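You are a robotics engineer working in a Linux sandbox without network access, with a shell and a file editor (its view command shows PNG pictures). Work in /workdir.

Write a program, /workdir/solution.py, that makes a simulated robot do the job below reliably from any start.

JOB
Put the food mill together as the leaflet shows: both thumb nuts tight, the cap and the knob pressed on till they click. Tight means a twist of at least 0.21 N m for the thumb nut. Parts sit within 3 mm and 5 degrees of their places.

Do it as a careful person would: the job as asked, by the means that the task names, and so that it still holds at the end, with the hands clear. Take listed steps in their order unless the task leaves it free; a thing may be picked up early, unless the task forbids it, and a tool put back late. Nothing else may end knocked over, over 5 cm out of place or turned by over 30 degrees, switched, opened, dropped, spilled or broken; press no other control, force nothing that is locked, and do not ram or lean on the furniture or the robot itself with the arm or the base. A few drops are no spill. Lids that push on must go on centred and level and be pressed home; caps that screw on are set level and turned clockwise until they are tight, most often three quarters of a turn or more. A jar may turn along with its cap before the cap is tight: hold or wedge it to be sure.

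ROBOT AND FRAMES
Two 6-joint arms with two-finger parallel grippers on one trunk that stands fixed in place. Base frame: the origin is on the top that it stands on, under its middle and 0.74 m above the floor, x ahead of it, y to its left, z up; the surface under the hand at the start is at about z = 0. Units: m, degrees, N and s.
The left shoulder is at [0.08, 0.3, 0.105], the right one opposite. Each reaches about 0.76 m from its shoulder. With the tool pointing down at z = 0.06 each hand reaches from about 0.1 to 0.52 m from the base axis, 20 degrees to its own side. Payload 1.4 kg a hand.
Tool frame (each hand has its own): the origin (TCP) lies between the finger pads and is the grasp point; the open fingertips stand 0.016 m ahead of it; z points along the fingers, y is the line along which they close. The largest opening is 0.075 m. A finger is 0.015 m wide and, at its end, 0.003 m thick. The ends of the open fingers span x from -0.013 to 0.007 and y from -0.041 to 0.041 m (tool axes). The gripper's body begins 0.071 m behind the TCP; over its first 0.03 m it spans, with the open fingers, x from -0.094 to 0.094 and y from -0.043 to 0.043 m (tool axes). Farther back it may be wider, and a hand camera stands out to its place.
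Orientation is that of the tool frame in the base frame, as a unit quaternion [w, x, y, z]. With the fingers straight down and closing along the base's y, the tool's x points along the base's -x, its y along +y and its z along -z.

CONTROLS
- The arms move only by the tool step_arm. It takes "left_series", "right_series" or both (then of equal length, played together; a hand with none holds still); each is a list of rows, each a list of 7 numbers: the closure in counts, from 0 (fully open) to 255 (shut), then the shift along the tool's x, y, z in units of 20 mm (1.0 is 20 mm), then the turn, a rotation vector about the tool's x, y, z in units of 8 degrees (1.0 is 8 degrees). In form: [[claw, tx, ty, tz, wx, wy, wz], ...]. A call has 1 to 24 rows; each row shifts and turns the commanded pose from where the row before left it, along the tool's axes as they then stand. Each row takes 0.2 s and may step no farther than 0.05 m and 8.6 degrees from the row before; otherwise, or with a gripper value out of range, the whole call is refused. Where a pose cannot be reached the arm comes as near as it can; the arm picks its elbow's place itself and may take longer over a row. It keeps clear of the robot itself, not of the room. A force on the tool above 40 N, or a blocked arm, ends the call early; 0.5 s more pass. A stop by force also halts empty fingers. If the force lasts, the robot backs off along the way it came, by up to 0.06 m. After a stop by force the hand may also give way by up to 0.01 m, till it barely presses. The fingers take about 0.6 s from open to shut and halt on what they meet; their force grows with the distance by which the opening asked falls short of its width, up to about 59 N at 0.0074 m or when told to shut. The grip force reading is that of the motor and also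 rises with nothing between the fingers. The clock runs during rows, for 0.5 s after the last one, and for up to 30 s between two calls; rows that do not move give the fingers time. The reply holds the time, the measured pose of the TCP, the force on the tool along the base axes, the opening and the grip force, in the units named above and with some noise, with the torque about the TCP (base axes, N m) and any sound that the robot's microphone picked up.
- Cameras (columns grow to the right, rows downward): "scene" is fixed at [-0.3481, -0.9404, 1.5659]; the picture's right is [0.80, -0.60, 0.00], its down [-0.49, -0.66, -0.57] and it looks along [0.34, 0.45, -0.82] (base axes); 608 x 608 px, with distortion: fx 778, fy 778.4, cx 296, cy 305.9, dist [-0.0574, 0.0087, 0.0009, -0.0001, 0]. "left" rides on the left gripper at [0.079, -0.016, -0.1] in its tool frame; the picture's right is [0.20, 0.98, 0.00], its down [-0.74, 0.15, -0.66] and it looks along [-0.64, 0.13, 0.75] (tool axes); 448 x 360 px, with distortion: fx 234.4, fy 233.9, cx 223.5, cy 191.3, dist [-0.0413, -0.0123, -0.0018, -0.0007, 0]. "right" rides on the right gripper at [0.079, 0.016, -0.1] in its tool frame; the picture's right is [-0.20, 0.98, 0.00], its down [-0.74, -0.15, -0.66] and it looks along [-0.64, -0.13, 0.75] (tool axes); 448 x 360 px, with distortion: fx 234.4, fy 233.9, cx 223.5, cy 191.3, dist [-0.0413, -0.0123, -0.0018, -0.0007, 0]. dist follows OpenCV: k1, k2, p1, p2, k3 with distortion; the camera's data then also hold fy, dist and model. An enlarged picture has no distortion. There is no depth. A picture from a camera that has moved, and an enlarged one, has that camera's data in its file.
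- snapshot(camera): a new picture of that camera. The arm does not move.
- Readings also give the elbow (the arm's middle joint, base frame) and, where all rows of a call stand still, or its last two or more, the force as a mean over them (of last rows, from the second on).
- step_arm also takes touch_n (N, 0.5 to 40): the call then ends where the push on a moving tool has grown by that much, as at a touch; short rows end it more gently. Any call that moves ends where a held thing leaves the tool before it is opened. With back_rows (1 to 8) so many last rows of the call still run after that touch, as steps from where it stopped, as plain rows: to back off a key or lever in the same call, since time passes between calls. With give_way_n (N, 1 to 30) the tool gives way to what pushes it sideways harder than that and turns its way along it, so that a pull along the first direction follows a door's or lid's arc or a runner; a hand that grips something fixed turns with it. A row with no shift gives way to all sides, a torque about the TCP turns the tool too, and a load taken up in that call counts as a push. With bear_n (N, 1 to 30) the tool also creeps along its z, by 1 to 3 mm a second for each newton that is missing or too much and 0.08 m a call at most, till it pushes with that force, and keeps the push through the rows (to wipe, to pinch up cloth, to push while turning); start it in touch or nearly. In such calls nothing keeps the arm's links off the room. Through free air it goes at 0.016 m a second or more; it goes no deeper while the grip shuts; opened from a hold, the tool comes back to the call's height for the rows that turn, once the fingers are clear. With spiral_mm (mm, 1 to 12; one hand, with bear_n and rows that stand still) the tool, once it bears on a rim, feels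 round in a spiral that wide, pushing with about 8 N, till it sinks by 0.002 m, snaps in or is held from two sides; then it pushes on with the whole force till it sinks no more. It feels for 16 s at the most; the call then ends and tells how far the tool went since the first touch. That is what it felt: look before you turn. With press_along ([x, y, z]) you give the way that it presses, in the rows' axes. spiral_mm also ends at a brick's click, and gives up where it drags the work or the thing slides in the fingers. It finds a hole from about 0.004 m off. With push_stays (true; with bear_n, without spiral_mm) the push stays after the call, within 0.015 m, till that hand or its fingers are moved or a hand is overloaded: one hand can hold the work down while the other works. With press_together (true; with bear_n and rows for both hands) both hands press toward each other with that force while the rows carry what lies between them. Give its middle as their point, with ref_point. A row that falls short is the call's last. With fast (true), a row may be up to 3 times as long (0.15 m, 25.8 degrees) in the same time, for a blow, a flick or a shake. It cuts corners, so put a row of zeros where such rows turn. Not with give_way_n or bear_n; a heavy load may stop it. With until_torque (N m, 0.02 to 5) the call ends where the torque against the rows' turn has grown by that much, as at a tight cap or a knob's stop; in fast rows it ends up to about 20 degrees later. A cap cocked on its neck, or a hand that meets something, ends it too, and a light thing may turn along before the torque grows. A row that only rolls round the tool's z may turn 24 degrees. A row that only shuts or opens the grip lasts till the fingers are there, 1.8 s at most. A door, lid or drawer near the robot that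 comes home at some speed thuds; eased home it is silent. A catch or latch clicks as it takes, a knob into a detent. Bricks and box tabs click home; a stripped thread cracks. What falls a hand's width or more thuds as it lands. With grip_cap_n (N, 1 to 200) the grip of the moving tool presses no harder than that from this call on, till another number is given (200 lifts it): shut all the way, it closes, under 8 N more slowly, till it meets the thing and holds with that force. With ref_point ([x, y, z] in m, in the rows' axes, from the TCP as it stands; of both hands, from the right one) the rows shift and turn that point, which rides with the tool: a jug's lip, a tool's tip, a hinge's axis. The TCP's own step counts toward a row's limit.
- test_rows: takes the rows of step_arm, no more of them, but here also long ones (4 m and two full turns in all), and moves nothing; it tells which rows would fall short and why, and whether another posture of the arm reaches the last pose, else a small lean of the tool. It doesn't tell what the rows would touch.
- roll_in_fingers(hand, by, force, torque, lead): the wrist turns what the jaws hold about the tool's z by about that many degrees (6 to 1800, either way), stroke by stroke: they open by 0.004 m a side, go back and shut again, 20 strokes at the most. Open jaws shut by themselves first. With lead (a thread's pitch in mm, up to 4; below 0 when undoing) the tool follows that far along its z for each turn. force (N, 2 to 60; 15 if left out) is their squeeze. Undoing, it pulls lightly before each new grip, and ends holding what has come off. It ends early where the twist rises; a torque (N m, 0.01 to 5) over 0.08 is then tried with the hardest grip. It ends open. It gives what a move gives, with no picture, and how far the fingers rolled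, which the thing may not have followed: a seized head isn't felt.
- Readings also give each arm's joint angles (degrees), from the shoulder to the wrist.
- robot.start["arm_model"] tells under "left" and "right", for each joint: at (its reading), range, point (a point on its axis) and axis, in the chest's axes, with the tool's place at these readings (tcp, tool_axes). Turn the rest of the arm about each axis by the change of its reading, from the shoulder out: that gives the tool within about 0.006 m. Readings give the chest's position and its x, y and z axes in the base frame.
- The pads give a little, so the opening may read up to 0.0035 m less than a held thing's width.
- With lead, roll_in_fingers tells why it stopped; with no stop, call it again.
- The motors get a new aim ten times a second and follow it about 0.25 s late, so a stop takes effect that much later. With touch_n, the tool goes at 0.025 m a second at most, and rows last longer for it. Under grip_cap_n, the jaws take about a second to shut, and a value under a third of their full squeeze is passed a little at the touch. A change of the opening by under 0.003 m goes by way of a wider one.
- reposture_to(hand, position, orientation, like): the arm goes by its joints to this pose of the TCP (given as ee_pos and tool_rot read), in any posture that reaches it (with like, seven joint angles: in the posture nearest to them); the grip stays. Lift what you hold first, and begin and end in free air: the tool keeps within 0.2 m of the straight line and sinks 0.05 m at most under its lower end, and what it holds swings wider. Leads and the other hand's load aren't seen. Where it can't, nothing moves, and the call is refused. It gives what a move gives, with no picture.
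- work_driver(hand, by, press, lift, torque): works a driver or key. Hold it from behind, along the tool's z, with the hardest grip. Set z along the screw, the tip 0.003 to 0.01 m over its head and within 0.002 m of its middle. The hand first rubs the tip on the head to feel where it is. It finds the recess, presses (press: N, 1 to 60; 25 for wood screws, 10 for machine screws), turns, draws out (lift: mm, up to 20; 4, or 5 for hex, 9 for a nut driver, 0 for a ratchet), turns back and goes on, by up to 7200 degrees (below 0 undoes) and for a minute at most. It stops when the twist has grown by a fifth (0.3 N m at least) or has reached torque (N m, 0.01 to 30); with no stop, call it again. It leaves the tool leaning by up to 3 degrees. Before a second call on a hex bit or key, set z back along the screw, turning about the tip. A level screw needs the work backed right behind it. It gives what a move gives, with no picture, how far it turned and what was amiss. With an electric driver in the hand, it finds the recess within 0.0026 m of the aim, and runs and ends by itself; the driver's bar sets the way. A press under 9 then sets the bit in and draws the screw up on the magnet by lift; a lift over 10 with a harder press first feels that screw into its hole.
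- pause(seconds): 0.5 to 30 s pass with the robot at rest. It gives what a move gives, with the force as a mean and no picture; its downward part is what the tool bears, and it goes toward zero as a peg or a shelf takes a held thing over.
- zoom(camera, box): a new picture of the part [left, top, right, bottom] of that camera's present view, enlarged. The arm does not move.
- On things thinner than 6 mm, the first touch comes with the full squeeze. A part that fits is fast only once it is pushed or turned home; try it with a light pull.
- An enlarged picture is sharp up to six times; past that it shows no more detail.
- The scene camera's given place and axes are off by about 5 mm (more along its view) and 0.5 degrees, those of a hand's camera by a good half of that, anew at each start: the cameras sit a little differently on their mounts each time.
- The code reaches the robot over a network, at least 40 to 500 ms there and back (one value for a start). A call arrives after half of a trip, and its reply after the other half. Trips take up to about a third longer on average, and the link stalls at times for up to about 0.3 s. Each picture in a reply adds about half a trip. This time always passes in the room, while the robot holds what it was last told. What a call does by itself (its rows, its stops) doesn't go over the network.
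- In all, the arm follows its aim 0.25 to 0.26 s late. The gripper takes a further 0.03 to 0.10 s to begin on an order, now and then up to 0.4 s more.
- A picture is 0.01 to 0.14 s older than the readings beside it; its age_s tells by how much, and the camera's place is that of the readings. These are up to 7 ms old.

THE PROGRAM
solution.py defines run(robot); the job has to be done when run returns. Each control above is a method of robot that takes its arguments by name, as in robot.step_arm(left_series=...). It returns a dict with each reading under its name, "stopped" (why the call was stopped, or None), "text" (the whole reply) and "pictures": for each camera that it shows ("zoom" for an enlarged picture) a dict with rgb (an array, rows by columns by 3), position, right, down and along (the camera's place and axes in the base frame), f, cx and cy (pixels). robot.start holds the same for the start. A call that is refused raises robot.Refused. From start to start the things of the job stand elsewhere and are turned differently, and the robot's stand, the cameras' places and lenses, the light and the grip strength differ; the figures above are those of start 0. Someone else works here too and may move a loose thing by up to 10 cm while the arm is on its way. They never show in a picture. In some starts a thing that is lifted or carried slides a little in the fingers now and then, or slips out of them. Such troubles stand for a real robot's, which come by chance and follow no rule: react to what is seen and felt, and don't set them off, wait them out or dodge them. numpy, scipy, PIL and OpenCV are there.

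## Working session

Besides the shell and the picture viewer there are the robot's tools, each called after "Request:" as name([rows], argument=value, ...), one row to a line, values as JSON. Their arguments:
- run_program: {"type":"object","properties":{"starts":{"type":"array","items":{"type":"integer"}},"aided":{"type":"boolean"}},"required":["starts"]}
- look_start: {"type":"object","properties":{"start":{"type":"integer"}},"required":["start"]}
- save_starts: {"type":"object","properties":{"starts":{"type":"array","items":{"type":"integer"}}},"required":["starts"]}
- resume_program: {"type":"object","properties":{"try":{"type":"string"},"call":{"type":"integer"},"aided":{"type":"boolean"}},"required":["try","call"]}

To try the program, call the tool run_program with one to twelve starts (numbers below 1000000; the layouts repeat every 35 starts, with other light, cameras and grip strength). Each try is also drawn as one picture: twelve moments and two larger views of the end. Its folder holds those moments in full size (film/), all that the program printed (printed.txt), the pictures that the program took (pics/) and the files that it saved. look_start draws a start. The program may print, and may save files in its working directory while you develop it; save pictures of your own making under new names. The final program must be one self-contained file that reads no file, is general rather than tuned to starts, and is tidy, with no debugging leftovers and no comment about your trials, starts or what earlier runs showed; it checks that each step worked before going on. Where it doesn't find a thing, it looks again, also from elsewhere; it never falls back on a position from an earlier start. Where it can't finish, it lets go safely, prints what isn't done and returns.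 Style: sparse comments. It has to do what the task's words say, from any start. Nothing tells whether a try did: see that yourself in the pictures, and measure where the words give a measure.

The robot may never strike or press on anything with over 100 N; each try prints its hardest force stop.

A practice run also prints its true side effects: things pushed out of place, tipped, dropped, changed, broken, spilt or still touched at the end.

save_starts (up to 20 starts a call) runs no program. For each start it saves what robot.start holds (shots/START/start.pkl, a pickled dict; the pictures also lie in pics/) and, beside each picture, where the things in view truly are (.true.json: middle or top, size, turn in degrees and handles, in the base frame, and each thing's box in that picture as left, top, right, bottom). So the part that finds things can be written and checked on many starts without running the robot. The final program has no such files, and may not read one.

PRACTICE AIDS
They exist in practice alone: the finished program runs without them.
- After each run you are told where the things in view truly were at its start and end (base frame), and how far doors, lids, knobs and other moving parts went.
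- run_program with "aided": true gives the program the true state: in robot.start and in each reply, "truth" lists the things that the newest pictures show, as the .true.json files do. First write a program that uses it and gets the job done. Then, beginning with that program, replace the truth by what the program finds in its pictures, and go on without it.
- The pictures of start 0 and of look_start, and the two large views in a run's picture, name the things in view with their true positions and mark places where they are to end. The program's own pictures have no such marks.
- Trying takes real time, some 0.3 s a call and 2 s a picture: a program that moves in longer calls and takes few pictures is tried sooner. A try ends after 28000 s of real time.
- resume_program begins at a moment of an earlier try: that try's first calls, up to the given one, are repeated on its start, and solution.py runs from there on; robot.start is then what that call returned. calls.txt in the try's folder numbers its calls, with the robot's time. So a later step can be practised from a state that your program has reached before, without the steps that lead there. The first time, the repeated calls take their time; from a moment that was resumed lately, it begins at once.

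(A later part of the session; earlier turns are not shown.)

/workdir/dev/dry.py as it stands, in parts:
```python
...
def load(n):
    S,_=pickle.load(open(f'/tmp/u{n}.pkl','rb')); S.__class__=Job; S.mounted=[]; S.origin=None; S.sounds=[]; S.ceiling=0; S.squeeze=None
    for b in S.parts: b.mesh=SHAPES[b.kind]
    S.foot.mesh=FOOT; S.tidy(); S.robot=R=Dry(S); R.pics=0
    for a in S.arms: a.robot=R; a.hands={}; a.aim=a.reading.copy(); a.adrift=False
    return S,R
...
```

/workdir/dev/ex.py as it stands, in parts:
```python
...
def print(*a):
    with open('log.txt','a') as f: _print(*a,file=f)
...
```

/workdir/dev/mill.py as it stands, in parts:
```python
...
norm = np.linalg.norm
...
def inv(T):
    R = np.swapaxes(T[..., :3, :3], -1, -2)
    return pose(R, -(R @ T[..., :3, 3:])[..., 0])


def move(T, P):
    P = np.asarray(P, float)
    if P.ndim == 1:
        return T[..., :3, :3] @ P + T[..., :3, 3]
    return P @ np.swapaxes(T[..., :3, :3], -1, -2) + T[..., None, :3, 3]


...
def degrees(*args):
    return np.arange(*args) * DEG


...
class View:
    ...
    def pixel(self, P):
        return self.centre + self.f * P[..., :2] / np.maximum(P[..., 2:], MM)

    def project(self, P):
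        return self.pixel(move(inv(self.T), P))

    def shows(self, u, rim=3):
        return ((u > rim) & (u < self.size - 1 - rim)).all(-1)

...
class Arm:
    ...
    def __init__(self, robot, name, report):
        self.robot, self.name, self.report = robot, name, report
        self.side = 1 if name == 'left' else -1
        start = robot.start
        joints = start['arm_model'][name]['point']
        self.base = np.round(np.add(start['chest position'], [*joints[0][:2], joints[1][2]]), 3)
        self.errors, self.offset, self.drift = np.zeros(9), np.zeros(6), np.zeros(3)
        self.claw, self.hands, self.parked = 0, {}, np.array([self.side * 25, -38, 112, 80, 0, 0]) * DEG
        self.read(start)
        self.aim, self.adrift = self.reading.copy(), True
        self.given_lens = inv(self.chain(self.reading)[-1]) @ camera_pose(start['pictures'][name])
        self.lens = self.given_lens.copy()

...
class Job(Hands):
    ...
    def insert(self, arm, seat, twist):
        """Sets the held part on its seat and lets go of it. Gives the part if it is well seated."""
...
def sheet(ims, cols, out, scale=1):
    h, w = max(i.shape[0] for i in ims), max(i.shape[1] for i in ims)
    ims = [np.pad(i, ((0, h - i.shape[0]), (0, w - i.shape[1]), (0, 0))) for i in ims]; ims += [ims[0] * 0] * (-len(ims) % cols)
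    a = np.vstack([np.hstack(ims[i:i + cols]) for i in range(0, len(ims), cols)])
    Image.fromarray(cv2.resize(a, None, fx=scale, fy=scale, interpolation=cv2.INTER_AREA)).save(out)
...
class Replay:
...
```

```bash
cd /workdir && cat dev/hooks.py; cat /tmp/rp.py; cat /tmp/ed.py; cat dev/lg.sh; cat build.py; cat dev/dry.py
```

```text
import pickle, time, sys, glob
from PIL import Image
np.set_printoptions(precision=3, suppress=True, linewidth=190)
LOG = [None]; NOW = [0.0, 0]
def log(*a):
    s = ' '.join(f'{x:.3f}' if isinstance(x, float) else str(x) for x in a)
    if LOG[0]: print(f'{NOW[0]:6.1f} #{NOW[1]} c{time.process_time():.0f}', s, file=LOG[0], flush=True)
    else: print(s)
def draw(view, bodies, scale=1, others=()):
    im = cv2.resize(view.rgb, None, fx=scale, fy=scale, interpolation=cv2.INTER_CUBIC); im = np.uint8(255 * (im / 255) ** 0.7)
    for b in bodies:
        o = Outline(view, b, others, 900)
        for u in np.round((o.u + 0.5) * scale - 0.5).astype(int): im[u[1], u[0]] = (0, 255, 255)
    return im
def sheet(ims, cols, out, scale=1):
    h, w = max(i.shape[0] for i in ims), max(i.shape[1] for i in ims)
    ims = [np.pad(i, ((0, h - i.shape[0]), (0, w - i.shape[1]), (0, 0))) for i in ims]; ims += [ims[0] * 0] * (-len(ims) % cols)
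    a = np.vstack([np.hstack(ims[i:i + cols]) for i in range(0, len(ims), cols)])
    Image.fromarray(cv2.resize(a, None, fx=scale, fy=scale, interpolation=cv2.INTER_AREA)).save(out)
class Fake:
    def __init__(s, start): s.start = start
VIEWS = []
def keep_view(v): v.n = NOW[1]
class Tape:
    """Records every reply, so that a try can be replayed offline."""
    def __init__(s, robot):
        s.r, s.start, s.Refused = robot, robot.start, robot.Refused
        s.f = open('tape.pkl', 'wb'); pickle.dump(dict(robot.start), s.f); LOG[0] = open('log.txt', 'w'); MARKS[0] = open('marks.pkl', 'wb')
    def __getattr__(s, name):
        def call(**a):
            NOW[1] += 1
            t0 = time.time()
            try: r = getattr(s.r, name)(**a)
            except s.r.Refused as e:
                pickle.dump((name, a, str(e)), s.f); log('REFUSED', name, str(e)); raise
            d = dict(r); d['pictures'] = {k: {x: y for x, y in p.items() if x != 'rgb'} for k, p in r.get('pictures', {}).items()}
            d['wall'] = time.time() - t0; note_truth(r)
            pickle.dump((name, a, d), s.f); s.f.flush(); NOW[0] = r.get('time_s', NOW[0])
            if r.get('stopped'): log('stopped:', r['stopped'])
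            return r
        return call
class Replay:
    class Refused(Exception): pass
    def __init__(s, run, strict=True):
        s.dir = f'/workdir/runs/{run}'; f = open(s.dir + '/tape.pkl', 'rb'); s.start = pickle.load(f); s.calls = []; s.strict = strict; NOW[1] = 0
        while True:
            try: s.calls.append(pickle.load(f))
            except Exception: break
    def reply(s, k):
        name, a, d = s.calls[k - 1]
        if isinstance(d, str): raise s.Refused(d)
        files = [f for f in sorted(glob.glob(f'{s.dir}/pics/*.png'), key=lambda f: int(f.split('/')[-1].split('_')[0])) if '/000_' not in f]
        n = sum(len(c[2]['pictures']) for c in s.calls[:k - 1] if not isinstance(c[2], str))
        d = dict(d); d['pictures'] = {c: dict(p, rgb=np.array(Image.open(files[n]).convert('RGB'))) for c, p in d['pictures'].items()}
        return d
    def __getattr__(s, name):
        def call(**a):
            NOW[1] += 1
            if NOW[1] > len(s.calls) or s.calls[NOW[1] - 1][0] != name: raise EOFError(f'tape ends or diverges at {NOW[1]}')
            r = s.reply(NOW[1]); NOW[0] = r.get('time_s', NOW[0]); return r
        return call
def load_views(run):
    """All pictures of a taped try as views of a fresh Sight."""
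    R = Replay(run); S = Survey(R); V = []
    for k, (name, a, d) in enumerate(R.calls):
        if isinstance(d, str): continue
        if name in ('snapshot', 'zoom'):
            NOW[1] = k; V.append(S.snap({x.name: x for x in S.arms}.get(a['camera']), a.get('box')))
        else: S.report(d)
    return S, V, R
KINDS = dict(zip(['catch bowl','spacer tube','mill hopper','sieve disc','mill paddle','thrust bush','mill bridge','mill crank','thumb nut','spindle cap','crank knob'], 'bowl tube hopper sieve paddle bush bridge crank nut cap knob'.split()))
def truth(s):
    import json
    T = []
    for c in ('scene', 'left', 'right'):
        for t in json.load(open(f'/workdir/shots/{s}/pics/000_{c}.true.json'))['things']:
            if t['name'] in KINDS and not any(t['name'] == u['name'] and t['centre'] == u['centre'] for u in T): T.append(dict(t, kind=KINDS[t['name']]))
    return T
def dump(S, name, *extra):
    r = S.robot; S.robot = None; S.pools = {}
    for a in S.arms: a.robot = None
    pickle.dump((S, *extra), open(name, 'wb')); S.robot = r
    for a in S.arms: a.robot = r
def heights_picture(S):
    h = stamp(S.clutter, S.standing()); im = cv2.applyColorMap(np.uint8(np.clip(np.sqrt(h / 0.2), 0, 1) * 255), cv2.COLORMAP_TURBO)[..., ::-1]
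    return np.ascontiguousarray(im[160:560, 50:950][::-1, ::-1])
def flags_picture(v):
    im = v.rgb // 3
    for f, c in ((FOREIGN, (90, 90, 160)), (GROUND, (0, 90, 0)), (DARK, (0, 0, 0)), (PALE, (255, 255, 255)), (RED, (255, 0, 0)), (TAN, (255, 200, 0))): im[v.flags & f > 0] = c
    return im
def keep_fit(views, bodies, others, name):
    if LOG[0] and views:
        os.makedirs('fits', exist_ok=True)
        sheet([draw(v, bodies, 1 if v.arm else 0.735, others) for v in views], 3, f'fits/{NOW[1]:04d}_{name}_{bodies[-1].kind}.jpg')
def checkpoint(S, name, *extra):
    if LOG[0]:
        hands = [a.hands for a in S.arms]
        for a in S.arms: a.hands = {}
        pools = S.pools; dump(S, f'cp_{NOW[1] + BASE[0]:04d}_{name}.pkl', *extra); S.pools = pools
        for a, h in zip(S.arms, hands): a.hands = h
BASE = [0]
def restore(robot, pattern):
    f = sorted(glob.glob('/workdir/runs/' + pattern))[-1]; S, *extra = pickle.load(open(f, 'rb')); BASE[0] = int(f.split('cp_')[1][:4])
    S.robot = robot
    for a in S.arms: a.robot = robot
    for b in S.parts + list(S.loads.values()): b.mesh = SHAPES[b.kind]
    S.first = getattr(S, 'first', None)
    return (S, *extra)
TRUTH = {}
def note_truth(r):
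    seen = {}
    for t in r.get('truth') or []:
        seen.setdefault(KINDS.get(t['name'], t['name']), []).append(t)
    TRUTH.update(seen)
def true(kind):
    return ' ; '.join(f"{kind} {np.array(t['centre'])*1000} yaw {t.get('yaw')} tilt {t.get('tilt')} z {t.get('foot_top_z')}" for t in TRUTH.get(kind, []))
def start_number(): return int(os.getcwd().split('start')[-1].split('_')[0])
def light(S):
    """Small copy of what changes."""
    b = lambda x: (x.kind, x.T.copy())
    return dict(arms=[{k: copy.deepcopy(getattr(a, k)) for k in ('reading', 'width', 'aim', 'claw', 'adrift', 'force', 'moment')} for a in S.arms], foot=S.foot.T.copy(), home=S.home,
                parts=[b(x) for x in S.parts], mounted=[S.parts.index(x) for x in S.mounted], loads={a.name: b(x) for a, x in S.loads.items()}, origin=S.origin, rng=rng.bit_generator.state)
def mark(S, name, *args):
    if MARKS[0]:
        code = lambda x: ('arm', x.name) if isinstance(x, Arm) else ('part', S.parts.index(x)) if isinstance(x, Body) and x in S.parts else ('body', x.kind, x.T.copy()) if isinstance(x, Body) else ('seat', len(S.mounted) - (x.kind == 'nut' and len(S.mounted) > 8 and S.mounted[-1].kind == 'nut' and np.allclose(x.place[0, 3], STEPS[len(S.mounted) - 1][2] * MM))) if isinstance(x, Seat) else ('raw', x)
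        pickle.dump((NOW[1], name, light(S), [code(x) for x in args]), MARKS[0]); MARKS[0].flush()
def marks(run):
    f, out = open(f'/workdir/runs/{run}/marks.pkl', 'rb'), []
    while True:
        try: out.append(pickle.load(f))
        except Exception: return out
def goto(run, m, cache={}):
    """The job as it was at a mark, on a replay of the tape."""
    n, name, L, args = m
    cp = [f for f in sorted(glob.glob(f'/workdir/runs/{run}/cp_*')) if int(f.split('cp_')[1][:4]) <= n and '_step' in f][-1]
    if cp not in cache:
        R = cache.get(run) or Replay(run); cache.clear(); cache[run] = R; cache[cp] = restore(R, cp.split('runs/')[1])[0]
    S = cache[cp]; BASE[0] = 0; NOW[1] = n; arms = {a.name: a for a in S.arms}
    for a, d in zip(S.arms, L['arms']): a.__dict__.update(copy.deepcopy(d))
    S.foot.T, S.home, S.origin = L['foot'].copy(), L['home'], L['origin']; S.parts = [Body(SHAPES[k], T.copy(), k) for k, T in L['parts']]
    S.mounted = [S.parts[i] for i in L['mounted']]; S.loads = {arms[a]: Body(SHAPES[k], T.copy(), k) for a, (k, T) in L['loads'].items()}; rng.bit_generator.state = L['rng']
    return S, [arms[x[1]] if x[0] == 'arm' else S.parts[x[1]] if x[0] == 'part' else Body(SHAPES[x[1]], x[2].copy(), x[1]) if x[0] == 'body' else Seat(S, *STEPS[x[1]]) if x[0] == 'seat' else x[1] for x in args]
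def views_between(S, a, b):
    """The pictures of calls a+1..b."""
    R, out = S.robot, []
    for k in range(a + 1, min(b, len(R.calls)) + 1):
        name, args, d = R.calls[k - 1]
        if isinstance(d, str): continue
        if name in ('snapshot', 'zoom'):
            NOW[1] = k - 1; out.append(S.snap({x.name: x for x in S.arms}.get(args['camera']), args.get('box'))); out[-1].zoomed = name == 'zoom'
        else: S.report(d)
    return out
MARKS = [None]
import sys; sys.path.insert(0,'/tmp/old')
import mill; from mill import *
run=sys.argv[1]; R=Replay(run); mill.MARKS[0]=open(f'/workdir/runs/{run}/marks.pkl','wb'); mill.log=lambda *a:None
files=[f for f in sorted(glob.glob(f'{R.dir}/pics/*.png'), key=lambda f: int(f.split('/')[-1].split('_')[0])) if '/000_' not in f]
def wrap(name):
    f=getattr(Job,name)
    def g(S,*a): mark(S,name,*a); return f(S,*a)
    setattr(Job,name,g)
for n in ('measure','check_hold','inspect','drop_load','plan'): wrap(n)
try: Job(R).assemble()
except Exception as e: print(run,repr(e))
print(run,NOW[1],len(R.calls))

def sub(p,*pairs):
    p='/workdir/src/'+p; s=open(p).read()
    for a,b in pairs:
        assert a in s,(p,a); s=s.replace(a,b)
    open(p,'w').write(s)
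def cut(p,a,b,new):
    p='/workdir/src/'+p; s=open(p).read(); i=s.index(a); j=s.index(b,i) if b else len(s); open(p,'w').write(s[:i]+new+s[j:])
#!/bin/bash
# lg.sh RUN [from-pattern] [grep -v pattern]
sed -n "/${2:-=== step 0}/,\$p" /workdir/runs/$1/log.txt | grep -v "  blot\|^  File\|^    \|Traceback\|direct \|${3:-XXXX}" | sed -E 's/ c[0-9]+ / /; s/ foot \[.*//; s/([0-9]\.[0-9][0-9])[0-9]+/\1/g; s/ +/ /g; s/\[ /[/g' | cut -c1-${W:-150}
import sys,glob,re
dev='final' not in sys.argv
extra=[a for a in sys.argv[1:] if a.endswith('.py')]
s=''.join(open(f).read() for f in sorted(glob.glob('/workdir/src/*.py')))
if dev:
    s="import os,sys\nos.environ['OPENBLAS_NUM_THREADS']='1'\nif __name__!='mill':\n    __name__='mill'; _m=type(sys)('mill'); _g=globals()\n    def _get(n):\n        if n in _g: return _g[n]\n        raise AttributeError(n)\n    _m.__getattr__=_get; sys.modules['mill']=_m\n"+s+'\n\n'+open('/workdir/dev/hooks.py').read()
    open('/workdir/dev/mill.py','w').write(s)
    s+=''.join('\n'+open(f).read() for f in extra)
else: s=''.join(l for l in s.splitlines(True) if not l.rstrip().endswith('# DEV'))
if 'lib' not in sys.argv: open('/workdir/solution.py','w').write(s)
compile(s,'solution.py','exec'); print(len(s.splitlines()),'lines')
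import sys; sys.path.insert(0,'/workdir/dev')
import mill; from mill import *
L=[]; mill.log=lambda *a:L.append(a) or (V and print(*a))
V='-v' in sys.argv
class Dry:
    class Refused(Exception): pass
    def __init__(s,S): s.S=S; s.q={a.name:a.reading.copy() for a in S.arms}; s.cmd=dict(s.q); s.w={a.name:.075 for a in S.arms}; s.t=0; s.n=0; s.kind=None; s.strokes=0
    def reply(s,stopped=None,heard=None):
        r=dict(stopped=stopped,text='',heard=heard); s.n+=1; s.t+=.3
        for a in s.S.arms:
            q=s.q[a.name]; j=q/DEG; g=-a.side
            r.update({a.name+'_joint angles':[g*j[0],j[1],0,j[2],j[3],g*j[4]+90,g*j[5]],a.name+'_ee_pos':a.chain(q)[-1][:3,3]-a.drift,a.name+'_gripper_width':s.w[a.name],a.name+'_ft_force':[0,0,0],a.name+'_moment':[0,0,0]})
        return r
    def step_arm(s,fast=False,until_torque=None,grip_cap_n=None,**k):
        (key,rows),=k.items(); a=next(a for a in s.S.arms if key.startswith(a.name)); T=a.chain(s.cmd[a.name])[-1]; m=3 if fast else 1
        assert 0<len(rows)<=24
        for r in rows:
            assert norm(r[1:4])*.02<=.05*m and norm(r[4:])*8<=8.6*m,r
            T=T@pose(Rotation.from_rotvec(np.array(r[4:])*8*DEG).as_matrix(),np.array(r[1:4])*.02)
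            s.cmd[a.name]=c=a.solve(T); s.q[a.name]=np.clip(s.q[a.name],c-BAND,c+BAND)
        assert not np.isnan(s.q[a.name]).any(); s.t+=.2*len(rows)+.5
        s.w[a.name]=GRIPS[s.kind].width if rows[-1][0]==255 else .075*(1-rows[-1][0]/255)
        if until_torque:
            s.strokes+=len(rows)
            if s.strokes>100: s.strokes=0; s.cmd[a.name]=s.q[a.name]; return s.reply('torque')
        return s.reply(heard='snap' if s.kind in('cap','knob') and a in s.S.loads and s.S.height(a,s.seat)<0 else None)
    def test_rows(s,**k): return dict(text='')
    def reposture_to(s,hand,**k): s.cmd[hand]=np.clip(s.q[hand],LOW+DEG,HIGH-DEG); s.t+=1; return s.reply()
mill.best_step=lambda *a:np.eye(4); mill.align=lambda *a,**k:[]; mill.agreement=lambda o:1.0
def snap(S,arm,box=None):
    v=copy.copy(S.wholes[arm]); v.T=arm.tool()@arm.lens if arm else S.scene_fix@v.T; v.arm=arm; v.flags=None; S.robot.t+=.3; S.robot.pics+=1; return v
Job.snap=snap; Job.tint=lambda S,v:v; Job.likeness=lambda *a:1.0; Job.carve=lambda S,v:S.tidy(); Job.guesses=lambda *a:[]
Job.recognise=lambda S,kind,poses,*a:(Body(SHAPES[kind],poses[0],kind),1.0)
def seated(S,arm,seat,part,bottom=0):
    S.measure(arm,part,seat); carry([part],rise(bottom-S.offset(seat,part)[1].mean())); return True
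Job.seated=seated
t0=Job.tighten; Job.tighten=lambda *a:t0(*a) or True
p0=Job.put_down
def put_down(S,arm,goal):
    p0(S,arm,goal); b=S.parts[-1]
    if abs(goal[2,2])>.8 and len(GRIPS[b.kind].turns)>4: b.T=shift([*goal[:2,3],S.floor.ravel()[cells(goal[:3,3])]])
Job.put_down=put_down
l0=Job.let_go
def let_go(S,arm):
    b=l0(S,arm)
    if b.kind in('cap','knob') and S.on_stack(b): carry([b],rise(-S.offset(S.robot.seat,b)[1].mean()))
    return b
Job.let_go=let_go
def load(n):
    S,_=pickle.load(open(f'/tmp/u{n}.pkl','rb')); S.__class__=Job; S.mounted=[]; S.origin=None; S.sounds=[]; S.ceiling=0; S.squeeze=None
    for b in S.parts: b.mesh=SHAPES[b.kind]
    S.foot.mesh=FOOT; S.tidy(); S.robot=R=Dry(S); R.pics=0
    for a in S.arms: a.robot=R; a.hands={}; a.aim=a.reading.copy(); a.adrift=False
    return S,R
if __name__=='__main__':
  for n in [int(a) for a in sys.argv[1:] if a.isdigit()]:
    S,R=load(n); out=[]; c0=time.process_time()
    for step in STEPS:
        R.seat=seat=Seat(S,*step); R.kind=seat.kind; L.clear(); bad=''
        try: S.do(seat)
        except Trouble as e:
            bad='FAIL'; S.loads.clear(); b=next((b for b in S.parts if b.kind==seat.kind and b not in S.mounted),None)
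            if b: b.T=seat.frame(); S.mounted.append(b)
            else: S.mounted.append(Body(SHAPES[seat.kind],seat.frame(),seat.kind)); S.parts.append(S.mounted[-1])
        out.append(seat.kind+':'+''.join(f"{x[3][0]}{x[6]:.0f}{'' if x[-1] is None else '!'}{'' if x[4] else '>'}" if x[0]=='plan' and np.isfinite(x[2]) else f's{x[1][0]}{x[2]}' if x[0]=='stroke' else '' for x in L)+bad+''.join({f'[{x[1]}]' for x in L if x[0]=='TROUBLE'}))
    S.stand_clear()
    print(n,f'cpu {time.process_time()-c0:.0f} t {R.t:.0f} calls {R.n} pics {R.pics}',' '.join(out),flush=True)
```

View /workdir/start0/pics/000_scene.png

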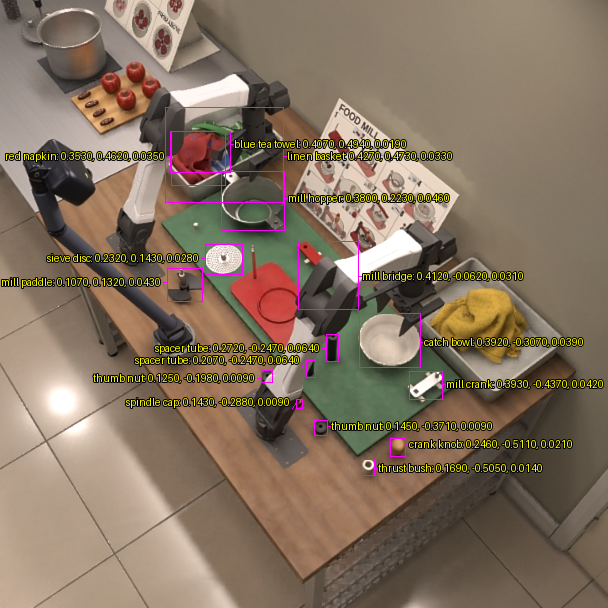

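```bash
cd /workdir && for s in 3 5; do echo "== $s"; W=150 dev/lg.sh 018_start$s "=== step 0" "slid\|rubbed\|stack\|pregrasp\|at grasp\|gripped\|line up\|TRUE\|measure\|ground" | head -75; done
```

```text
== 3
 174.8 #104 === step 0 tube
 211.5 #111 inspect tube 0.85 [0.27 -0.44 0.06] [-0.57 0.92 4.23] 0.23
 211.5 #111 plan tube 1.89 right True pitch 15.00 [-0.00 0. 0.06] None
 228.8 #124 in hand tube 0.87 moved [0.07 0.04 0.26] [-0.03 0.13 -0.08 ] [1.22]
 269.5 #155 seated? tube 0.89 0.86 [0.65] 0.06
 269.5 #155 === step 1 tube
 290.2 #168 inspect tube 0.82 [0.20 -0.45 0.06] [-1.34 -6.10 -0.03] 0.89
 290.2 #168 plan tube 2.17 right True pitch 15.00 [-0.00 0. 0.06] None
 304.1 #178 in hand tube 0.86 moved [0.32 -0.62 0.19] [0.17 -0.45 -0.03] [0.94]
 344.8 #204 seated? tube 0.87 0.15 [0.57] 0.20
 344.8 #204 === step 2 bowl
 360.2 #213 inspect bowl 0.72 [0.39 -0.50 0.04] [-0.41 1.62 1.64] 0.53
 360.2 #213 plan bowl 2.45 right True pitch 22.87 [0.00 0.06 0.04] None
 377.9 #224 in hand bowl 0.85 moved [-1.27 -0.60 4.67] [-1.24 2.14 1.55] [-0.05]
 383.8 #227 HEARD thud
 383.8 #227 TROUBLE the right hand lost what it held
 395.0 #236 inspect bowl 0.07 [0.38 -0.43 0.04] [6.32 -17.84 0.11] 4.46
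 417.7 #247 searched bowl 0 6 []
 427.6 #253 inspect bowl 0.54 [0.39 -0.46 0.04] [-0.75 -1.80 -3.92] 1.10
 427.6 #253 plan bowl 2.49 right True pitch 22.87 [0.00 0.06 0.04] None
 444.0 #264 in hand bowl 0.82 moved [-0.47 -2.57 2.19] [-0.52 1.90 1.70] [2.12]
 482.8 #298 seated? bowl 0.78 0.46 [1.38] 0.00
 482.8 #298 === step 3 hopper
 497.7 #307 inspect hopper 0.77 [0.38 0.02 0.04] [1.57 1.68 0.10] 0.62
 497.7 #307 plan hopper 4.62 right True pitch 33.36 [-0.05 0.05 0.05] None
 519.0 #320 in hand hopper 0.52 moved [3.13 -1.45 1.01 ] [-1.27 3.88 -6.42] [1.10]
 581.9 #362 reached 32.45
 644.4 #397 reached 33.07
 706.8 #433 reached 32.54
 715.9 #435 TROUBLE the hopper does not go down onto its seat
 768.4 #472 seated? hopper 0.79 1.58 [2.01 2.03] 0.05
 768.4 #472 === step 4 sieve
 786.6 #482 inspect sieve 0.52 [0.18 -0.06 0.02] [-1.43 5.92 1.72] 1.70
 786.6 #482 plan sieve 1.63 right True pitch 0.00 [-0. 0. 0.02] None
 801.0 #492 in hand sieve 0.81 moved [-0.81 0.37 0.41] [-0.22 0.20 -0.20] [2.38]
 832.8 #514 seated? sieve 0.91 0.33 [-0.10] 0.41
 832.8 #514 === step 5 paddle
 844.7 #523 inspect paddle 0.75 [0.12 0.09 0.04] [-0.49 1.98 -1.57] 8.83
 844.7 #523 plan paddle 2.03 right True pitch 15.00 [-0.00 -0. 0.05] None
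 867.6 #537 in hand paddle 0.49 moved [2.28 -8.26 1.13] [-2.50 9.39 -7.02] [0.75]
 872.8 #539 TROUBLE the right hand lost what it held
 884.5 #548 inspect paddle 0.10 [0.29 -0.17 0.06] [-1.02 0.15 0.42] 3.82
 906.6 #559 searched paddle 0 6 [('paddle', 1)]
 928.6 #571 searched paddle 1 10 [('paddle', 1)]
1018.0 #620 searched paddle 2 28 [('paddle', 1)]
1078.5 #642 searched paddle 3 35 [('paddle', 1)]
1120.2 #652 searched paddle 4 37 [('paddle', 1)]
1144.0 #657 searched paddle 5 38 [('paddle', 1)]
1144.0 #657 GAVE UP the paddle is not to be found
1159.6 #659 END
== 5
 174.6 #97 === step 0 tube
 212.6 #104 inspect tube 0.87 [0.27 -0.45 0.06] [0.44 -2.05 -0.8 ] 0.41
 212.6 #104 plan tube 1.83 right True pitch 15.00 [-0.00 0. 0.06] None
 226.3 #112 in hand tube 0.90 moved [-0.43 0.13 0.38] [0.14 0.85 0.02] [-2.38]
 264.6 #137 seated? tube 0.86 0.24 [0.23] 0.16
 264.6 #137 === step 1 tube
 285.9 #150 inspect tube 0.87 [0.20 -0.45 0.06] [-1.50 -1.87 2.03] 0.87
 285.9 #150 plan tube 2.32 right True pitch 15.00 [-0.00 0. 0.06] None
 299.9 #158 in hand tube 0.76 moved [0.69 -0.42 -0.10] [-0.11 -0.59 -0.1 ] [-0.03]
 342.3 #183 seated? tube 0.89 0.86 [0.75] 0.20
 342.3 #183 === step 2 bowl
 361.3 #194 inspect bowl 0.68 [0.39 -0.50 0.04] [0.99 -1.06 0.03] 0.20
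 361.3 #194 plan bowl 2.27 right True pitch 21.50 [0.00 0.06 0.04] None
 376.5 #204 in hand bowl 0.60 moved [-0.72 -0.16 2.33] [-0.72 0.34 -0.85] [-2.31]
 410.2 #228 seated? bowl 0.74 0.79 [1.79] 0.21
 410.2 #228 === step 3 hopper
 426.5 #237 inspect hopper 0.81 [0.38 0.02 0.04] [0.38 1.29 -0.01] 0.48
 426.5 #237 plan hopper 5.14 right True pitch 33.36 [-0.05 0.05 0.05] None
 447.2 #248 in hand hopper 0.73 moved [0.30 -1.47 4.17 ] [-0.77 1.88 1.15] [-1.16]
 490.8 #284 seated? hopper 0.80 0.60 [2.20 3.08] 0.31
 497.8 #289 seated? hopper 0.77 0.81 [2.16 3.30] 0.44
 497.8 #289 TROUBLE the hopper is not well seated
 512.9 #298 inspect hopper 0.77 [0.25 -0.26 0.09] [-0.97 -2.22 -0.99] 0.33
 512.9 #298 plan hopper 6.12 right True pitch 33.36 [0.05 0.05 0.05] None
 531.0 #309 in hand hopper 0.76 moved [-1.63 2.31 2.51] [0.66 3.33 1.85] [-1.90]
 571.5 #345 seated? hopper 0.78 1.71 [2.37 2.47 ] 0.03
 571.5 #345 === step 4 sieve
 588.8 #353 inspect sieve 0.58 [0.14 0.01 0.02] [-1.73 -2.07 -1.11] 13.85
 588.8 #353 plan sieve 2.16 right True pitch 0.00 [-0. 0. 0.02] None
 614.5 #369 in hand sieve 0.76 moved [-0.81 0.97 0.78] [-0.24 0.96 0.12] [2.13]
 648.5 #391 seated? sieve 0.88 0.27 [-0.06] 0.15
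 648.5 #391 === step 5 paddle
 662.8 #401 inspect paddle 0.80 [0.19 0.17 0.04] [0.23 -0.28 0.53] 7.35
 662.8 #401 plan paddle 3.93 right True pitch 30.00 [-0. -0.00 0.05] None
 686.4 #416 in hand paddle 0.29 moved [-0.69 -0.32 0.69] [-2.38 1.03 -5.73] [2.78]
 778.2 #462 reached 40.03
 863.0 #499 reached 35.59
 948.2 #536 reached 31.26
 959.4 #538 TROUBLE the paddle does not go down onto its seat
1057.4 #588 reached 35.92
1145.3 #625 reached 33.62
1218.3 #664 reached 31.33
1228.3 #666 TROUBLE the paddle does not go down onto its seat
1251.8 #674 in hand paddle 0.27 moved [3.06 -2.13 0.25] [2.29 -1.94 -1.88] [-1.86]
1269.7 #687 inspect paddle 0.04 [0.25 -0.05 0.05] [9.60 -6.36 -1.17] 1.59
1331.0 #718 searched paddle 0 10 []
1344.8 #726 inspect paddle 0.64 [0.29 -0.09 0.06 ] [1.75 -0.71 -0.20] 0.40
1344.8 #726 plan paddle 1.97 right True pitch 7.50 [-0. -0. 0.05] None
1361.3 #736 in hand paddle 0.73 moved [-0.08 0.61 0.34] [-0.12 0.02 -0.83] [1.45]
1412.2 #760 reached 19.59
1468.4 #786 seated? paddle 0.47 2.91 [1.] 8.03
1476.0 #791 seated? paddle 0.52 3.94 [-0.13] 6.13
1476.0 #791 TROUBLE the paddle is not well seated
1490.5 #799 inspect paddle 0.48 [0.25 -0.26 0.11] [0.51 -1.90 -0.77] 3.46
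1490.5 #799 plan paddle 3.17 right True pitch 22.50 [0.00 -0. 0.05] [0.25 -0.26 0.11]
1510.6 #809 in hand paddle 0.69 moved [-2.25 0.43 1.37] [-0.26 3.10 0.20] [1.11]
1559.1 #842 reached 2.60
1566.9 #849 seated? paddle 0.52 3.65 [2.25] 5.19
1573.1 #854 seated? paddle 0.65 1.85 [2.26] 1.99
1573.1 #854 === step 6 bush
1598.4 #865 inspect bush 0.79 [0.13 -0.53 0.01] [1.11 -0.00 1.36 ] 90.01
1598.4 #865 plan bush 12.02 right False pitch 45.00 [0.00 0. 0.02] None
1620.8 #876 in hand bush 0.88 moved [0.31 -0.26 0.41] [0.31 0.86 0.16] [3.68]
1632.1 #879 in hand bush 0.85 moved [-2.92 -0.39 -0.74] [1.03 5.60 0.72] [2.53]
1655.7 #895 inspect bush 0.83 [0.11 0.00 0.01] [10.91 3.15 -2.03 ] 0.97
1655.7 #895 plan bush 2.94 right True pitch 7.50 [-0.00 0. 0.01] None
1671.2 #902 TROUBLE the bush is no longer where it was
1691.2 #914 inspect bush 0.01 [0.11 -0.00 0.01] [-3.97 -7.92 4.23] 35.72
1722.8 #930 move stopped None [-39.56 9.13 -4.60 -5.00 -27.34 79.06]
1722.8 #930 TROUBLE the right arm was stopped on its way
1830.4 #987 searched bush 0 18 []
1858.3 #1000 inspect bush 0.53 [0.09 0.07 0.01] [-0.39 0.74 1.28] 1.23
1858.3 #1000 plan bush 3.27 right True pitch 0.00 [-0. 0. 0.01] None
1881.1 #1015 in hand bush 0.83 moved [-0.48 1.08 0.14 ] [0.10 0.51 -0.32] [3.19]
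1919.8 #1038 seated? bush 0.96 0.46 [-0.60] 0.55
```

```bash
cd /workdir && cat dev/run_self.py; ls runs | tr '\n' ' '; grep -rh "short" runs/01[0-2]*/log.txt | cut -c1-420 | awk 'NR%12==1' | head -8; cat /tmp/rp1.txt /tmp/rp2.txt
```

```text
def run(robot):
    robot = Tape(robot); S = Survey(robot)
    try:
        S.rise_from_start()
        for arm in S.arms: S.park(arm)
        out = []
        for arm in S.arms[1:]:
            q = rng.uniform([-120, -60, 50, -45, -45, -110], [120, 60, 172, 45, 45, 110], (40000, 6)) * DEG; q[:, 3] = np.pi - q[:, 1] - q[:, 2] - q[:, 3]
            T = arm.chain(q)[-1]; sp = S.space(arm); ok = (arm.leeway(q + arm.offset) > 2) & (T[:, 2, 3] > 0.02) & (T[:, 2, 3] < 0.25)
            q = q[ok]; gap = sp.from_robot(q); k = np.flatnonzero(abs(gap - 0.01) < 0.04)[:260]; arm.anchor()
            for a, g in zip(q[k], gap[k]):
                P = arm.chain(np.linspace(arm.aim, a, 13))[-1]; st = inv(P[:-1]) @ P[1:]
                r = robot.test_rows(**{arm.name + '_series': [[0, *x] for x in np.c_[st[:, :3, 3] / 0.02, rotvec(st) / (8 * DEG)].tolist()]})
                out.append((arm.aim, a, g, r['text']))
        dump(S, 'state.pkl', out)
    except Exception:
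        import traceback; log(traceback.format_exc()); print('FAILED'); return
002_start0 003_start0 004_start0 004_start1 004_start14 004_start4 005_start3 005_start4 006_start3 007_start3 007_start4 008_start3 008_start4 009_start0 009_start1 009_start12 009_start13 009_start15 009_start18 009_start19 009_start3 009_start4 009_start7 009_start8 009_start9 010_start1 010_start13 010_start15 010_start18 010_start19 010_start2 010_start4 010_start5 010_start6 010_start8 010_start9 011_start1 012_start1 012_start4 013_start1 013_start19 013_start2 013_start3 013_start4 013_start5 013_start6 014_start3 015_start3 016_start3 017_start1 017_start3 017_start4 017_start5 017_start6 017_start8 017_start9 018_start1 018_start3 018_start4 018_start5 018_start6 018_start8 018_start9 018_start3 Trouble('the paddle is not to be found')
018_start3 657 659
```

```bash
cd /workdir && python build.py lib && cat > /tmp/a.py <<'E'
import sys; sys.path.insert(0,'/workdir/dev')
import mill; from mill import *
import re,collections
S,out=pickle.load(open('/workdir/runs/011_start1/state.pkl','rb'))
c=collections.Counter(re.sub(r'[-\d.]+','N',t) for *_,t in out)
for k,v in c.most_common(8): print(v,k[:600])
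print([t for *_,t in out if 'short' in t][0])
R=Replay('018_start1'); print(R.start['text'][:200]); print(R.start['arm_model']['right'])
E
python /tmp/a.py
```

```text
2382 lines
154 every row is in reach
24 right hand would fall short: row N (row N: the arm would meet the robot's body; short by N m and N degrees; no clear posture reaches the last pose from here; it does with the tool turned by [N, N, N] degrees about the base axes)
11 right hand would fall short: row N, N (row N: the arm would meet the robot's body; short by N m and N degrees; no clear posture reaches the last pose from here; it does with the tool turned by [N, N, N] degrees about the base axes)
8 right hand would fall short: row N, N (row N: the arm would meet the robot's body; short by N m and N degrees; no clear posture reaches the last pose from here)
7 right hand would fall short: row N, N, N (row N: the arm would meet the robot's body; short by N m and N degrees; no clear posture reaches the last pose from here; it does with the tool turned by [N, N, N] degrees about the base axes)
7 right hand would fall short: row N, N, N, N (row N: the arm would meet the robot's body; short by N m and N degrees; no clear posture reaches the last pose from here)
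6 right hand would fall short: row N, N, N, N (row N: the arm would meet the robot's body; short by N m and N degrees; no clear posture reaches the last pose from here; it does with the tool turned by [N, N, N] degrees about the base axes)
5 right hand would fall short: row N, N, N, N, N (row N: the arm would meet the robot's body; short by N m and N degrees; no clear posture reaches the last pose from here)
right hand would fall short: row 12 (row 12: the arm would meet the robot's body; short by 0.004 m and 1.0 degrees; no clear posture reaches the last pose from here; it does with the tool turned by [13.0, 0.0, 7.0] degrees about the base axes)
time_s: 0.0
left_ee_pos: [0.3933, 0.2954, 0.1177]
left_tool_rot: [-0.013, -0.003, 1.0, -0.004]
left_ft_force: [0.0, -0.7, -0.1]
left_moment: [-0.01, 0.0, -0.01]
left_gripper_width: 0.0747
left_grasp_f
{'at': [0.54, 25.7, 0.0, 73.72, 81.36, 89.43, 0.66], 'range': [[-148.0, 173.0], [-88.0, 118.0], [0.0, 0.0], [2.0, 175.0], [-88.0, 88.0], [2.0, 178.0], [-118.0, 118.0]], 'point': [[0.06, -0.3, -0.0409], [0.08, -0.2998, 0.0], [0.08, -0.2998, 0.0], [0.1945, -0.2987, 0.2379], [0.446, -0.2963, 0.257], [0.4845, -0.296, 0.1825], [0.4445, -0.296, 0.1477]], 'axis': [[0.0, 0.0, 1.0], [-0.0095, 1.0, 0.0], [0.0, 0.0, 0.0], [-0.0095, 1.0, 0.0], [-0.0095, 1.0, 0.0], [-0.9999, -0.0095, 0.0137], [-0.0138, 0.0098, -0.9999]], 'slides': [False, False, False, False, False, False, False], 'tcp': [0.3987, -0.2946, 0.0173], 'tool_axes': [[-0.9999, 0.0021, 0.0138], [0.0022, 1.0, 0.0098], [-0.0138, 0.0098, -0.9999]]}
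```

```bash
cd /workdir && cat > /tmp/a.py <<'E'
import sys; sys.path.insert(0,'/workdir/dev')
import mill; from mill import *
S,V=pickle.load(open('/tmp/u15.pkl','rb'))
arm=S.arms[1]; p=np.array([0.10,-0.3,0.03]); c=[]
for v in V:
    P=move(inv(v.T),p); u=v.pixel(P)
    if P[2]>0 and v.shows(u,30) and u[1]<230: c.append((norm(P),v,u))
c.sort(key=lambda x:x[0]); print([(round(d,2),v.arm and v.arm.name) for d,v,u in c])
ims=[]
for d,v,u in c[:4]:
    im=cv2.resize(v.rgb,None,fx=1.6,fy=1.6,interpolation=cv2.INTER_CUBIC); im=np.uint8(255*(im/255)**.6)
    for r,z in ((.03,.02),(.04,.02),(.08,0)):
        for a in degrees(0,360,10):
            x=v.project(np.array([.06+r*np.cos(a),-.3+r*np.sin(a),z]))*1.6; cv2.circle(im,(int(x[0]),int(x[1])),1,(0,255,255),-1)
    ims.append(im[:480])
sheet(ims,2,'/tmp/v.jpg')
E
python /tmp/a.py
```

```text
[(np.float64(0.33), 'right'), (np.float64(0.37), 'left'), (np.float64(0.41), 'left'), (np.float64(0.51), 'left'), (np.float64(0.63), 'left')]
```

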